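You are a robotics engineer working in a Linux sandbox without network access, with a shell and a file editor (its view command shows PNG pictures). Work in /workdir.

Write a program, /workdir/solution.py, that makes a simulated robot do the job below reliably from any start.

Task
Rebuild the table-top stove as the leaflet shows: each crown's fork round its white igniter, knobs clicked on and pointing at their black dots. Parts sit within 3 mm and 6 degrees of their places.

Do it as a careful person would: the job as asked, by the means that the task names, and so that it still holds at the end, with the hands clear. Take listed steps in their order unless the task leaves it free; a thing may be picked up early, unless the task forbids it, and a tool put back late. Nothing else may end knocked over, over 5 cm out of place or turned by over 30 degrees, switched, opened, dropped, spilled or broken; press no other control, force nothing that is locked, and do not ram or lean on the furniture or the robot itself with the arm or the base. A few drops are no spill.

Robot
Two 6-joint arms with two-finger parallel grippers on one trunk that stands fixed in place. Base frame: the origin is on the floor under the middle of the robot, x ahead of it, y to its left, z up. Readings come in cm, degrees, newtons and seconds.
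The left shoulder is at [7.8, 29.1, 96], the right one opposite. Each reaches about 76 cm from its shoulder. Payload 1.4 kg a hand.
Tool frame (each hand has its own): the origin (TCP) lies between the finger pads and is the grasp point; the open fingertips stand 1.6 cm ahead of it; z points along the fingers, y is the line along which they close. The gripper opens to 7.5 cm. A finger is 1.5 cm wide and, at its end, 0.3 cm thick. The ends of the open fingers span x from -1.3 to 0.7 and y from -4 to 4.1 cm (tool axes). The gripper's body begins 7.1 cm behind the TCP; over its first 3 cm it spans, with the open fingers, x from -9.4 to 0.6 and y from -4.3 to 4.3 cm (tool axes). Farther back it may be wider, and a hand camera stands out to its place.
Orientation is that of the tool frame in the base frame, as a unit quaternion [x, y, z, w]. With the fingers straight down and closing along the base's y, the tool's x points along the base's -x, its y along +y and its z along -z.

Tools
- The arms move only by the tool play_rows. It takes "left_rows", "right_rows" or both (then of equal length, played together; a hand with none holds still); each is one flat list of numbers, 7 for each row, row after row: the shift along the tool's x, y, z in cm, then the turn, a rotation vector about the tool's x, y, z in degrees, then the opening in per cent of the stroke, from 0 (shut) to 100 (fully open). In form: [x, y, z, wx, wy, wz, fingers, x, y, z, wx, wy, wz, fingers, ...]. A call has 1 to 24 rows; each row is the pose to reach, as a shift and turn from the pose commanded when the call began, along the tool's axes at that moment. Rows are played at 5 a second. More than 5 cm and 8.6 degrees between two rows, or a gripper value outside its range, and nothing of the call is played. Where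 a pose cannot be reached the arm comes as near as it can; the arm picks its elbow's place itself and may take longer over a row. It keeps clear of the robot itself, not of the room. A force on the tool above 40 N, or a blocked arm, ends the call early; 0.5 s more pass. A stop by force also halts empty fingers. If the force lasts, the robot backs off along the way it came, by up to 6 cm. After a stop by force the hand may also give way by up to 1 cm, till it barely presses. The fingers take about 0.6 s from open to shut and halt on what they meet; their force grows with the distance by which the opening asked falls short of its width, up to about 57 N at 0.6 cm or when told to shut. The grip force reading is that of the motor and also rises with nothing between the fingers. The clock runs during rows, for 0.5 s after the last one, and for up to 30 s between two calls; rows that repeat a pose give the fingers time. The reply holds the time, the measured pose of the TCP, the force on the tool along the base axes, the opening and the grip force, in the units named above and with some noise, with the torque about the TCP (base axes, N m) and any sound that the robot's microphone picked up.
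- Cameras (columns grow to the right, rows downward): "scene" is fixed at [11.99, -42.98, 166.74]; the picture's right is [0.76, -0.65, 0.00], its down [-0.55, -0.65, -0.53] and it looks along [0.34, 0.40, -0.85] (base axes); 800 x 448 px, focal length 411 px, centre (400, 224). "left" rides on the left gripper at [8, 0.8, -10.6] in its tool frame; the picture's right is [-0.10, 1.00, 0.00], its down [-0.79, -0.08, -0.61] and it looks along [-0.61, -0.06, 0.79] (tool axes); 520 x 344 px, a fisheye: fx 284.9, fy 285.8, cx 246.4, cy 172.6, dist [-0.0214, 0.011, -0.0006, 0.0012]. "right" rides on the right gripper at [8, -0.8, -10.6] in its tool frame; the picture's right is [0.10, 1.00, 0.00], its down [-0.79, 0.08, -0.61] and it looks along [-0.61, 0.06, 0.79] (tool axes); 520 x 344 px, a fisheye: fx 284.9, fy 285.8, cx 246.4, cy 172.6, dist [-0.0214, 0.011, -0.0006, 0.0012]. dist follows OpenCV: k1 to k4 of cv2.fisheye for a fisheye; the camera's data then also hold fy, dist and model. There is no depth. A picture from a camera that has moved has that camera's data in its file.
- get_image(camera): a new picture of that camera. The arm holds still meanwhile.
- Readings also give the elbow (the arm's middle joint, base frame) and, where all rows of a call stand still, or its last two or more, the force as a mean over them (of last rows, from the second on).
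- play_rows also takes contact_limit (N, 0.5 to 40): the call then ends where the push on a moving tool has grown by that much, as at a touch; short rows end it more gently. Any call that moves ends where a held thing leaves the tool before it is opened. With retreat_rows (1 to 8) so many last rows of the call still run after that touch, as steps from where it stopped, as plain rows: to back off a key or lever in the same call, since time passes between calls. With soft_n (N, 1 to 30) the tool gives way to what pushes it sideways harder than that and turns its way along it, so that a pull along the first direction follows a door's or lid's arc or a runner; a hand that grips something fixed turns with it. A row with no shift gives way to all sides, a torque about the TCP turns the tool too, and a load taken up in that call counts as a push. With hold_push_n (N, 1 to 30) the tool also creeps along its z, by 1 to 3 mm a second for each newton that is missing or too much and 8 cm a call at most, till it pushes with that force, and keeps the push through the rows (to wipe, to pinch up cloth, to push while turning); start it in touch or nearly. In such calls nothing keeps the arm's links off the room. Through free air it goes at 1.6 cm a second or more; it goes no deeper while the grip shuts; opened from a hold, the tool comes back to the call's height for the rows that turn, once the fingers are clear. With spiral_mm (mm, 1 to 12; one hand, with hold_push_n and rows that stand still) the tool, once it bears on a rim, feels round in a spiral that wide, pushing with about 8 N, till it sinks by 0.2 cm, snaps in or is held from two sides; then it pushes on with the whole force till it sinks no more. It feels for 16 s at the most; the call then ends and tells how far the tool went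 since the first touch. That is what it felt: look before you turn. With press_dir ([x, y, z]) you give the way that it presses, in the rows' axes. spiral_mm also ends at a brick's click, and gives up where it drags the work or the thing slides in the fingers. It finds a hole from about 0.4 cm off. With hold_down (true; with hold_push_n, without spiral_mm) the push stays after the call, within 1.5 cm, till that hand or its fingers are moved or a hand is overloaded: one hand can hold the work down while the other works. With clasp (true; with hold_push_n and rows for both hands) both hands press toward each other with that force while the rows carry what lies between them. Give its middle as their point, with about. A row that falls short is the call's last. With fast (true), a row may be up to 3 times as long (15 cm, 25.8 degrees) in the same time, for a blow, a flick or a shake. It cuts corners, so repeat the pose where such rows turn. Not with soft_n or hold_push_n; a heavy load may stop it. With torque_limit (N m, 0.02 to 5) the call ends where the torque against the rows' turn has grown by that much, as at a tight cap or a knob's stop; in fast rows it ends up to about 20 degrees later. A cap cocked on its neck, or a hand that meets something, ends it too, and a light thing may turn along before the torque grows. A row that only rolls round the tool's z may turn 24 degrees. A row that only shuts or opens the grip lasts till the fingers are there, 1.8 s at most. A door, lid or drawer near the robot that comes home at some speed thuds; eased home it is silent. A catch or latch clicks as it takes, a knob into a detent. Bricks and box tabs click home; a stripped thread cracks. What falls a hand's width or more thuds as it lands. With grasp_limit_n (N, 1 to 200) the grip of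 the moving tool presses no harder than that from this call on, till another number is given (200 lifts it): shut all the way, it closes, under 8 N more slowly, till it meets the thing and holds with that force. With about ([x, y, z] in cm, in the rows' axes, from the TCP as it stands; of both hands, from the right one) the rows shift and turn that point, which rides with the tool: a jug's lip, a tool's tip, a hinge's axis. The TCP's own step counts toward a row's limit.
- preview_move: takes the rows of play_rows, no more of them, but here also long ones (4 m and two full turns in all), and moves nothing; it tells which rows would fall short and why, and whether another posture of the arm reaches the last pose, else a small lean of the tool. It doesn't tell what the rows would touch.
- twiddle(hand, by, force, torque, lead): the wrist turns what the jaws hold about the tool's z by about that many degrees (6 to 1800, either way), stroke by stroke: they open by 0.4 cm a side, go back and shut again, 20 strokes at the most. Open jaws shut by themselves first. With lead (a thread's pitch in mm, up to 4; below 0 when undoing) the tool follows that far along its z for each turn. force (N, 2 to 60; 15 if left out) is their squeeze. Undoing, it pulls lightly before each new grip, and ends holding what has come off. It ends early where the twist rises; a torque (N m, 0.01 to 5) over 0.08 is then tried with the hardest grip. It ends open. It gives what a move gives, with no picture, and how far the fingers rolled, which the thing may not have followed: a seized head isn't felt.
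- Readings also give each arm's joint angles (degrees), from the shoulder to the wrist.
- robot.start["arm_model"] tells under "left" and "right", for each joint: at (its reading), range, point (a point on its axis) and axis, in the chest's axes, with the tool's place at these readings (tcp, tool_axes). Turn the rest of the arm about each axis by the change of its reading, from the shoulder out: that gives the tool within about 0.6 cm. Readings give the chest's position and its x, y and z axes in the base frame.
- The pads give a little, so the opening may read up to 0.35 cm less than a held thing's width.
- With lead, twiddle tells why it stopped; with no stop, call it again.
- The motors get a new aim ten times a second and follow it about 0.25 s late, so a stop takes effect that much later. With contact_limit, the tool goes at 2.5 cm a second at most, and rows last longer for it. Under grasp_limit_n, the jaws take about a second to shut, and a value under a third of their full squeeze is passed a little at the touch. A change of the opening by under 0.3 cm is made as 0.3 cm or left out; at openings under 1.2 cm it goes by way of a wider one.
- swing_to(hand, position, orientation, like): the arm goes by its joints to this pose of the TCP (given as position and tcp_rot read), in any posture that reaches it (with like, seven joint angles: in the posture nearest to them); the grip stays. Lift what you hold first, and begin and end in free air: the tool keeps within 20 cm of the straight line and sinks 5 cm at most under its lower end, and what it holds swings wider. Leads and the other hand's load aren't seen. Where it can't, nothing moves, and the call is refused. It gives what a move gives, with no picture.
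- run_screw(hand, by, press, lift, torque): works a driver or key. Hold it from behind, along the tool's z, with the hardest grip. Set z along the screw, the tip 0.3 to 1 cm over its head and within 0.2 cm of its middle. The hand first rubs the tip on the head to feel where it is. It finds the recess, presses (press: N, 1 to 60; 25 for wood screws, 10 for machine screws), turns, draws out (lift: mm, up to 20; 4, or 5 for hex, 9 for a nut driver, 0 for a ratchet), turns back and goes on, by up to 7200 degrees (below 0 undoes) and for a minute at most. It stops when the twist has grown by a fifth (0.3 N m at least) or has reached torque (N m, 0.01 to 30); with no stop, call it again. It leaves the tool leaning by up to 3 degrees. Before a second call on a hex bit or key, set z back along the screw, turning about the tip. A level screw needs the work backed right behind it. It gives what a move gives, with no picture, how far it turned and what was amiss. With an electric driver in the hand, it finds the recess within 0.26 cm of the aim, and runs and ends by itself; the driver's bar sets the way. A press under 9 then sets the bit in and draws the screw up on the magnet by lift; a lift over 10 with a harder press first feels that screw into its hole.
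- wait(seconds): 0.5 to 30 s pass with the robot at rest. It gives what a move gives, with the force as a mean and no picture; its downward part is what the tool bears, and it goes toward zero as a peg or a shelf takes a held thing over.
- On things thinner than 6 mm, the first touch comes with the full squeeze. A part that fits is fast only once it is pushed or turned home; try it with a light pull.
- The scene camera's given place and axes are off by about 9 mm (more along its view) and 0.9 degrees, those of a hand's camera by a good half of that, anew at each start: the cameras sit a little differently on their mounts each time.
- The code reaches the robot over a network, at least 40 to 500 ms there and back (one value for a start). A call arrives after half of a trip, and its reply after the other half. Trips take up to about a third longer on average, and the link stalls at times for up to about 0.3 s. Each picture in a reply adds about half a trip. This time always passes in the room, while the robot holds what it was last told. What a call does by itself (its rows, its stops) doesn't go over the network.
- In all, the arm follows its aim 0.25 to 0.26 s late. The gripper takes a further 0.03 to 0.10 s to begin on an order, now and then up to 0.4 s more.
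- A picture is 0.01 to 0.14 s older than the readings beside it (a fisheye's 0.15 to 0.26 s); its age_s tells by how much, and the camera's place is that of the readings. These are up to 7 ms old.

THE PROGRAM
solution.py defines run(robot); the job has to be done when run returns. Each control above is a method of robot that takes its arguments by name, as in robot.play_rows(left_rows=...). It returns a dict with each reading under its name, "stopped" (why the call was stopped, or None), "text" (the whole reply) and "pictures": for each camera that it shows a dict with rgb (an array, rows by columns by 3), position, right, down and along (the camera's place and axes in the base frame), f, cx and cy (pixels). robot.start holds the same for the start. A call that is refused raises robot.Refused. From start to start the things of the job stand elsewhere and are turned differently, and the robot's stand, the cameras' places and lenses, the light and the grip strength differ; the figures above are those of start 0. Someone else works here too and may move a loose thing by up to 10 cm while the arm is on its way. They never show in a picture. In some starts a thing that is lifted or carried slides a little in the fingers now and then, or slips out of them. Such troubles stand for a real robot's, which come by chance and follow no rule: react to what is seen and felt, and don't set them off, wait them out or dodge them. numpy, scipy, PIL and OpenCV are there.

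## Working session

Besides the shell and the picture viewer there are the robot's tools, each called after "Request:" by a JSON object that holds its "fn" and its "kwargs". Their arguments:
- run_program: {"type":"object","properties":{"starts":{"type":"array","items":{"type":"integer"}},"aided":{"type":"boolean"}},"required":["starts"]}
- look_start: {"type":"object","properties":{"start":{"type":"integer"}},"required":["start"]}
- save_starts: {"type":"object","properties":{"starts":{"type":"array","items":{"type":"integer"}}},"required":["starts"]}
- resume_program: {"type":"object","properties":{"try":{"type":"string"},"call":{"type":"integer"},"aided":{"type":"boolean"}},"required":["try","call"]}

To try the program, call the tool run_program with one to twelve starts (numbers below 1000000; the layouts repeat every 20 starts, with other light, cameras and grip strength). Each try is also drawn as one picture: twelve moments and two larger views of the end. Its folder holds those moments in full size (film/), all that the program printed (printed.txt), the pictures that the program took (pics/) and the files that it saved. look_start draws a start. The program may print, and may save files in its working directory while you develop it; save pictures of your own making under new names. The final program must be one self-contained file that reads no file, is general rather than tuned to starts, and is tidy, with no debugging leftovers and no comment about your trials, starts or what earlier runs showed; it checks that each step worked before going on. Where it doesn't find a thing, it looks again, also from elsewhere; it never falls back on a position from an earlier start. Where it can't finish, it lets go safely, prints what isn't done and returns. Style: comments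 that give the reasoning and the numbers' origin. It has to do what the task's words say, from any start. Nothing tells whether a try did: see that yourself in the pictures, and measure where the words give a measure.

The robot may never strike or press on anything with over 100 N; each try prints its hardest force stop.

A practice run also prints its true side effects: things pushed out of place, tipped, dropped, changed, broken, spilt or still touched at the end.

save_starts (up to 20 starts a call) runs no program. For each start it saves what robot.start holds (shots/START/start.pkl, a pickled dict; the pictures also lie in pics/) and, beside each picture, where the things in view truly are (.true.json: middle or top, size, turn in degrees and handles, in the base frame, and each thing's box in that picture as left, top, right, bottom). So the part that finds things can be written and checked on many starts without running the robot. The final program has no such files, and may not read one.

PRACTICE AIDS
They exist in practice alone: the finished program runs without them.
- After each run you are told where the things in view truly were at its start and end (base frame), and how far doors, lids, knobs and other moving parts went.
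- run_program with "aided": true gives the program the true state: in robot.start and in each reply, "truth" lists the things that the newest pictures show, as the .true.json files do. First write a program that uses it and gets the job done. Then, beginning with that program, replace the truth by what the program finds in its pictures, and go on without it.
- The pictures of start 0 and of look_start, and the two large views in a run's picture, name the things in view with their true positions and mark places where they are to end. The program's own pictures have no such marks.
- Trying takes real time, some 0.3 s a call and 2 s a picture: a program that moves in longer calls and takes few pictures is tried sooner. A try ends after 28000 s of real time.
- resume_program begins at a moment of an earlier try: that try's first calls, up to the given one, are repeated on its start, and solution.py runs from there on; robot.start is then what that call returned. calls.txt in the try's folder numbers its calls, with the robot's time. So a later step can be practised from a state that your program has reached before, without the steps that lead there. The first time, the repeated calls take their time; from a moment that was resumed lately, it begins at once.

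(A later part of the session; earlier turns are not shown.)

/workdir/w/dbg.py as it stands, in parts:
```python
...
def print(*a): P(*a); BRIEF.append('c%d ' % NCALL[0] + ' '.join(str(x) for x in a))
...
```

```bash
cd /workdir && cat > /tmp/ev.py <<'E'
import numpy as np
# stove x,y,yaw ; crowns L,S,M ; discs L,S,M ; supports ; knobs   (x,y,z,yaw)
D={
130:((61.2,-11.4,-93),[(64.2,2.6,80.2,-93),(63.5,-11.5,80.2,-92),(62.9,-25.4,80.2,-92)],[(64.9,2.5,81),(64.2,-11.5,81),(63.5,-25.4,81)],[(64.1,-11.5,80.9,-93),(63.5,-25.4,80.9,-3),(64.8,2.5,80.9,-3)],[(54.2,3.0,80.2,-92),(52.9,-25.0,80.2,-93),(53.6,-11.0,80.2,-92)]),
131:((56.4,-6.1,-91),[(58.9,7.8,80.2,-90),(58.8,-6.1,80.2,-90),(58.6,-20.2,80.2,-90)],[(59.6,7.9,81),(59.5,-6.1,81),(59.2,-20.1,81)],[(59.5,7.9,80.9,89),(59.3,-20.0,80.9,180),(59.3,-6.1,80.9,-1)],[(48.9,8.0,80.2,-90),(48.8,-6.0,80.2,-90),(48.7,-20.0,80.2,-90)]),
132:((65.0,4.0,-90),[(67.4,18,80.2,-91),(67.4,4,80.2,-91),(67.4,-9.9,80.2,-88)],[(68,18,81),(68.1,4,81),(68.1,-9.9,81)],[(67.9,18,80.9,90),(68,-10,80.9,-1),(67.9,4.1,80.9,90)],[(57.4,4,80.2,-90),(57.4,18,80.2,-91),(57.4,-10,80.2,-90)]),
133:((56.1,9.5,-89),[(58.1,23.6,80.2,-89),(58.5,9.6,80.2,-89),(58.8,-4.4,80.2,-88)],[(58.7,23.6,81),(59.2,9.6,81),(59.4,-4.4,81)],[(59.5,-4.4,80.9,92),(59,9.5,80.9,-179),(58.7,23.6,80.9,-179)],[(48.2,23.3,80.2,-88),(48.5,9.3,80.2,-89),(48.8,-4.7,80.2,-89)]),
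134:((59.4,4.8,-91),[(62,18.8,80.2,-91),(61.8,4.8,80.2,-91),(61.5,-9.2,80.2,-91)],[(62.7,18.7,81),(62.4,4.8,81),(62.1,-9.3,81)],[(62.3,4.8,80.9,-90),(62,-9.2,80.9,179),(62.6,18.8,80.9,89)],[(52,19,80.2,-90),(51.8,5,80.2,-91),(51.6,-9,80.2,-91)]),
135:((60,-6,-90),[(62.4,8,80.2,-90),(62.4,-5.9,80.2,-90),(62.4,-20,80.2,-90)],[(63.1,8,81),(63.1,-5.9,81),(63,-20,81)],[(63,-6.1,80.9,-90),(63,-19.9,80.9,0),(62.9,8.1,80.9,180)],[(52.4,8,80.2,-91),(52.4,-20,80.2,-90),(52.4,-6,80.2,-91)]),
136:((56.5,-8.5,-91),[(59.2,5.5,80.2,-92),(58.8,-8.6,80.2,-91),(58.5,-22.6,80.2,-91)],[(59.8,5.5,81),(59.5,-8.6,81),(59.2,-22.6,81)],[(59.4,-8.5,80.9,-91),(59.2,-22.6,80.9,89),(59.7,5.5,80.9,179)],[(49.2,5.7,80.2,-92),(48.6,-22.3,80.2,-91),(48.9,-8.3,80.2,-90)]),
137:((55.4,8.1,-87),[(57,22.2,80.2,-87),(57.8,8.2,80.2,-88),(58.5,-5.8,80.2,-86)],[(57.7,22.2,81),(58.5,8.2,81),(59.1,-5.7,81)],[(59.1,-5.6,80.9,-86),(58.4,8.1,80.9,-177),(57.5,22.2,80.9,-87)],[(47.8,7.7,80.2,-88),(47.1,21.7,80.2,-87),(48.6,-6.3,80.2,-87)]),
138:((59.9,-12.2,-92),[(63,1.7,80.2,-93),(62.3,-12.3,80.2,-92),(61.7,-26.3,80.2,-92)],[(63.6,1.7,81),(62.9,-12.4,81),(62.3,-26.4,81)],[(63.5,1.7,80.9,-92),(62.9,-12.4,80.9,88),(62.3,-26.3,80.9,178)],[(52.4,-11.9,80.2,-95),(52.9,2.1,80.2,-90),(51.8,-25.9,80.2,-92)]),
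139:((60,2.7,-92),[(62.8,16.7,80.2,-92),(62.3,2.6,80.2,-92),(62,-11.3,80.2,-92)],[(63.4,16.6,81),(62.9,2.6,81),(62.6,-11.3,81)],[(62.8,2.6,80.9,178),(62.5,-11.3,80.9,-2),(63.3,16.7,80.9,178)],[(52.8,17,80.2,-92),(52.4,3,80.2,-93),(51.9,-11,80.2,-91)]),
}
for s,(st,cr,di,su,kn) in D.items():
    a=np.radians(st[2]+90); R=np.array([[np.cos(a),np.sin(a)],[-np.sin(a),np.cos(a)]])
    o=[]
    for name,L,x0,per in (('crown',cr,2.4,360),('disc',di,3.0,0),('support',su,3.0,90),('knob',kn,-7.6,360)):
        e=[];t=[]
        for p in L:
            q=R@(np.array(p[:2])-st[:2]); y0=14*round(q[1]/14)
            e.append(np.hypot(q[0]-x0,q[1]-y0)*10)
            if per: t.append(abs((p[3]-st[2]+per/2)%per-per/2))
        o.append('%s %.1fmm %s'%(name,max(e),'%d°'%max(t) if t else ''))
    print(s,' | '.join(o))
E
python3 /tmp/ev.py
for d in runs/047_start13*; do echo "$d: $(cat $d/printed.txt | tr '\n' '|' | cut -c1-400)"; grep -i -o -E "thud[a-z]*|click[a-z]*|crack[a-z]*" $d/calls.txt | sort | uniq -c | tr '\n' ' '; echo; done
python3 -c "
from PIL import Image
import glob
ims=[]
for d in sorted(glob.glob('runs/047_start13*')):
    f=sorted(glob.glob(d+'/film/*.png'))
    a=Image.open(f[0]).convert('RGB'); b=Image.open(f[-1]).convert('RGB')
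    ims.append((a,b))
w,h=ims[0][0].size
s=400/w
W,H=int(w*s),int(h*s)
out=Image.new('RGB',(W*4,H*5))
for i,(a,b) in enumerate(ims):
    out.paste(a.resize((W,H)),((i%2)*2*W,(i//2)*H))
    out.paste(b.resize((W,H)),((i%2)*2*W+W,(i//2)*H))
out.save('/tmp/ba047.png')
"; cmp runs/047_start139/solution.py solution.py && echo identical
```

```text
130 crown 1.9mm 1° | disc 1.4mm  | support 1.5mm 0° | knob 1.4mm 1°
131 crown 1.5mm 1° | disc 1.1mm  | support 2.1mm 1° | knob 1.5mm 1°
132 crown 1.0mm 2° | disc 1.4mm  | support 1.4mm 1° | knob 0.0mm 1°
133 crown 1.7mm 1° | disc 1.6mm  | support 1.6mm 1° | knob 0.9mm 1°
134 crown 0.7mm 0° | disc 0.7mm  | support 1.6mm 1° | knob 0.8mm 1°
135 crown 1.0mm 0° | disc 1.4mm  | support 1.4mm 0° | knob 0.0mm 1°
136 crown 1.7mm 1° | disc 0.8mm  | support 1.1mm 0° | knob 0.9mm 1°
137 crown 0.6mm 1° | disc 1.2mm  | support 1.7mm 1° | knob 0.6mm 1°
138 crown 2.1mm 1° | disc 2.1mm  | support 1.1mm 0° | knob 1.2mm 3°
139 crown 1.3mm 0° | disc 1.3mm  | support 2.2mm 0° | knob 1.0mm 1°
runs/047_start130: Setback: the right arm did not get there: stopped in row 5 (right hand): the held thing left the tool; the commanded pose is now the measured one.|

runs/047_start131: Setback: the left arm did not get there: stopped in row 5 (left hand): the held thing left the tool; the commanded pose is now the measured one.|

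runs/047_start132: Setback: the small crown does not lie as it was seen before.|Setback: the small crown does not lie as it was seen before.|

runs/047_start133: Setback: the large crown does not lie as it was seen before.|

runs/047_start134: 

runs/047_start135: Setback: the knob does not lie as it was seen before.|

runs/047_start136: Setback: the right arm did not get there: stopped in row 9 (right hand): the held thing left the tool; the commanded pose is now the measured one.|Setback: the right arm did not get there: stopped in row 5 (right hand): the held thing left the tool; the commanded pose is now the measured one.|

runs/047_start137: 

runs/047_start138: Setback: the pan support is not seen in its seat.|

runs/047_start139: 

identical
```

View /tmp/ba047.png

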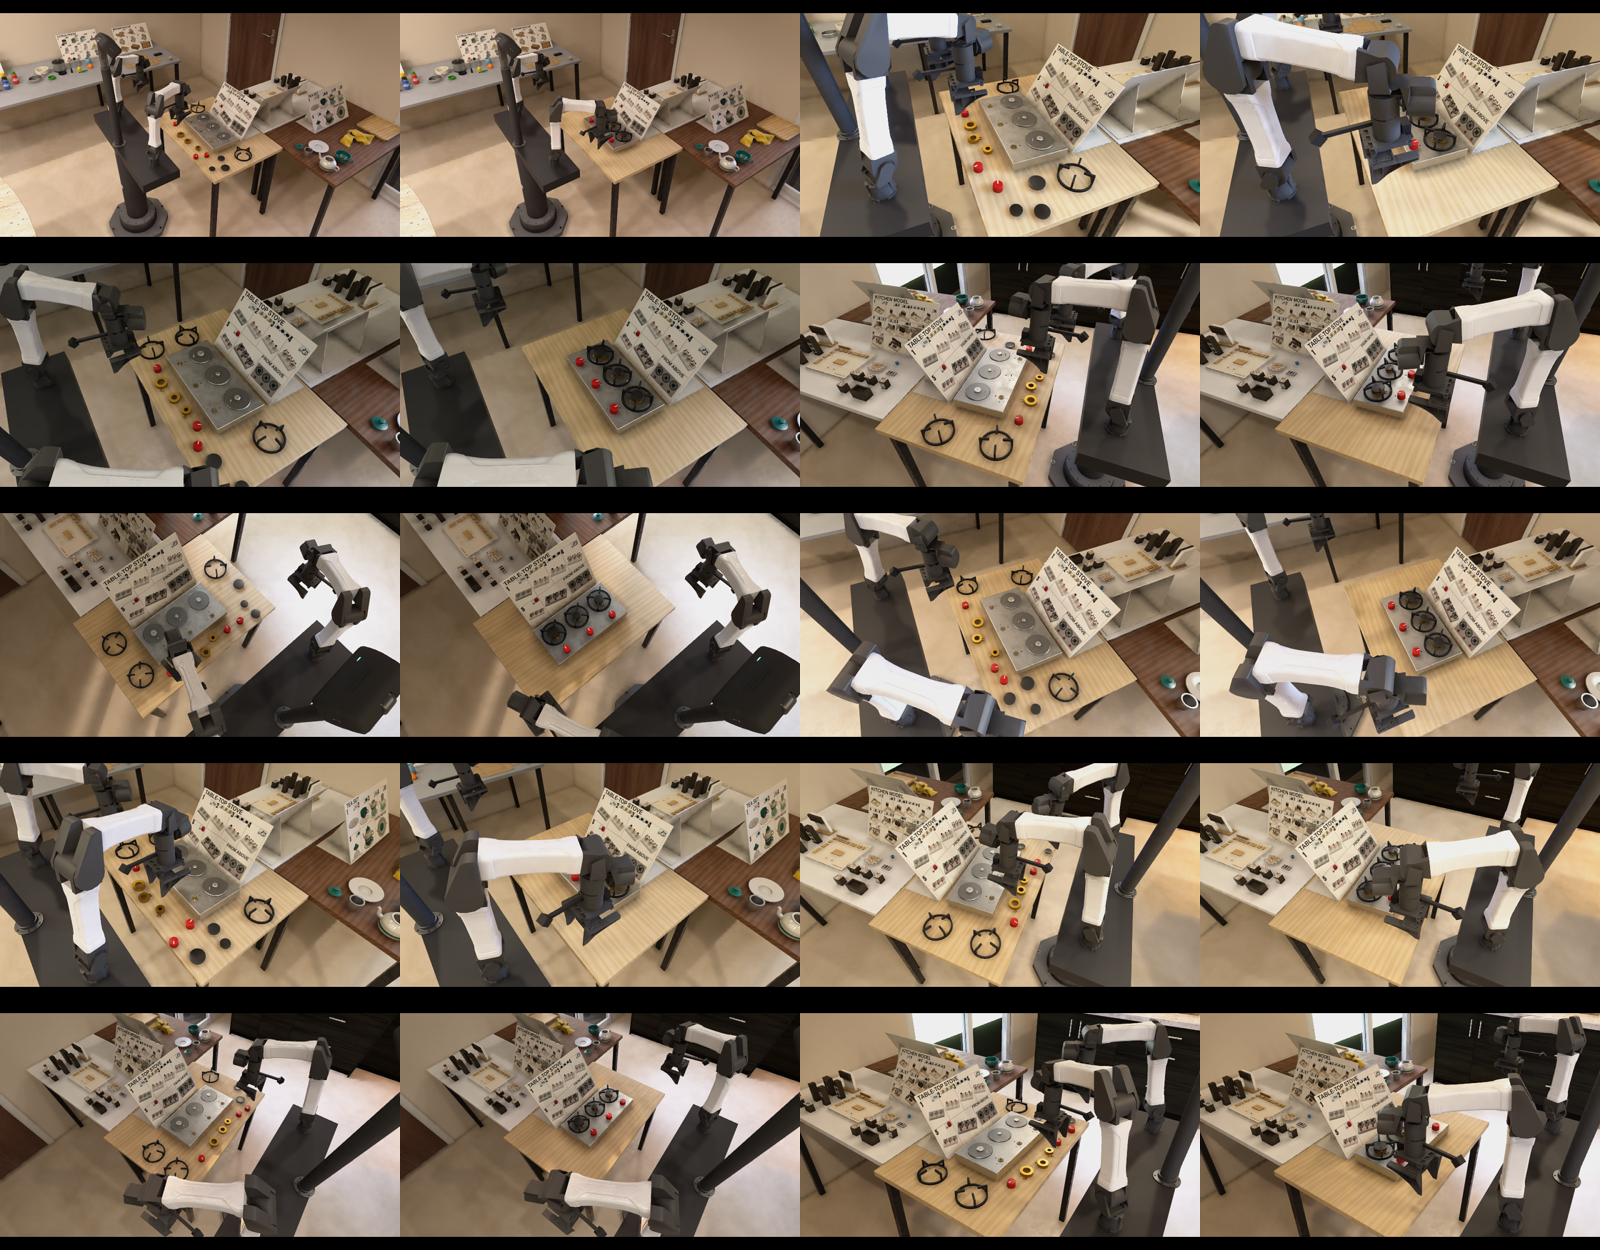

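View /workdir/runs/047_start136/film.png

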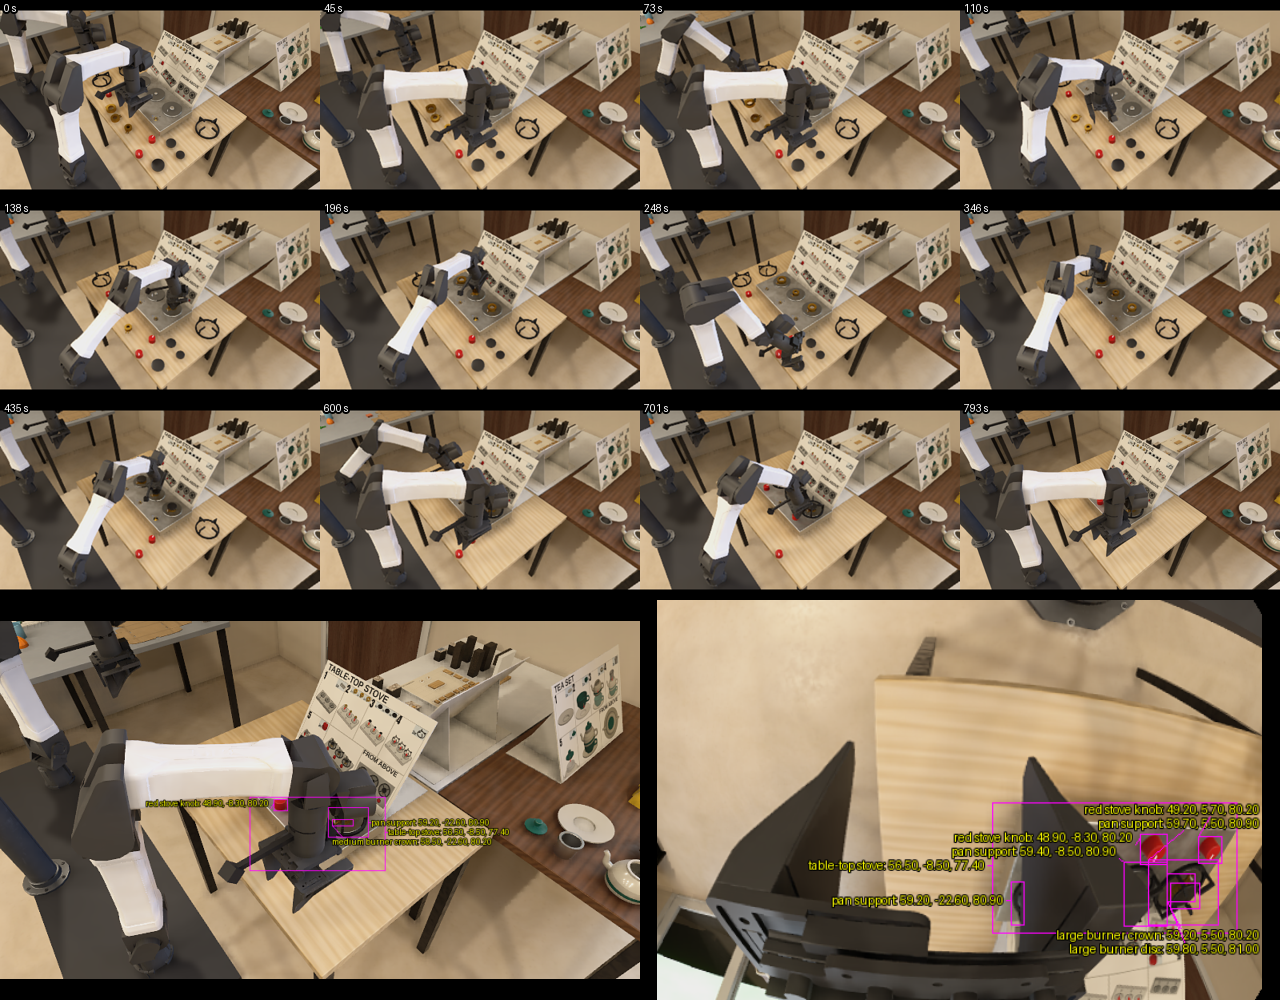

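```bash
cd /workdir && grep -H . runs/046_start12*/printed.txt runs/047_start13*/printed.txt | sed 's#runs/##; s#/printed.txt##' | cut -c1-150; echo; grep -n -i "click" solution.py | head -20; python3 -m py_compile solution.py && echo compiles
```

```text
046_start120:Setback: the knob does not lie as it was seen before.
046_start122:Setback: the knob does not lie as it was seen before.
046_start123:Setback: the medium crown does not lie as it was seen before.
046_start124:Setback: the large crown does not lie as it was seen before.
046_start124:Setback: the small crown sits askew.
046_start127:Setback: the large disc does not lie as it was seen before.
046_start127:Setback: the right arm did not get there: stopped in row 5 (right hand): the held thing left the tool; the commanded pose is now the meas
047_start130:Setback: the right arm did not get there: stopped in row 5 (right hand): the held thing left the tool; the commanded pose is now the meas
047_start131:Setback: the left arm did not get there: stopped in row 5 (left hand): the held thing left the tool; the commanded pose is now the measur
047_start132:Setback: the small crown does not lie as it was seen before.
047_start132:Setback: the small crown does not lie as it was seen before.
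047_start133:Setback: the large crown does not lie as it was seen before.
047_start135:Setback: the knob does not lie as it was seen before.
047_start136:Setback: the right arm did not get there: stopped in row 9 (right hand): the held thing left the tool; the commanded pose is now the meas
047_start136:Setback: the right arm did not get there: stopped in row 5 (right hand): the held thing left the tool; the commanded pose is now the meas
047_start138:Setback: the pan support is not seen in its seat.

986:        self.clicked = False           # whether a click was heard since the grasp
1048:            self.clicked |= any(sound in reply['text'] for sound in ('snap', 'click'))
1219:        self.held, self.taken, self.clicked = part.at(place), place, False
1716:    def click(self, arm, home):
1717:        """Presses a knob harder step by step till it clicks. Tells whether it is fast."""
1720:            if not arm.clicked:
1724:        if not arm.clicked:
1726:        return arm.clicked or self.inspect(arm).misfit(home)[1] < 0.25
1740:            # A knob clicks on at any turn and is fast from then on, so its turn has to be right by now.
1741:            ready = kind is KNOB and above < kind.entries[0] - 0.3 and (arm.clicked or abs(turned) < 2.5)
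1742:            if ready and self.click(arm, home):
compiles
```

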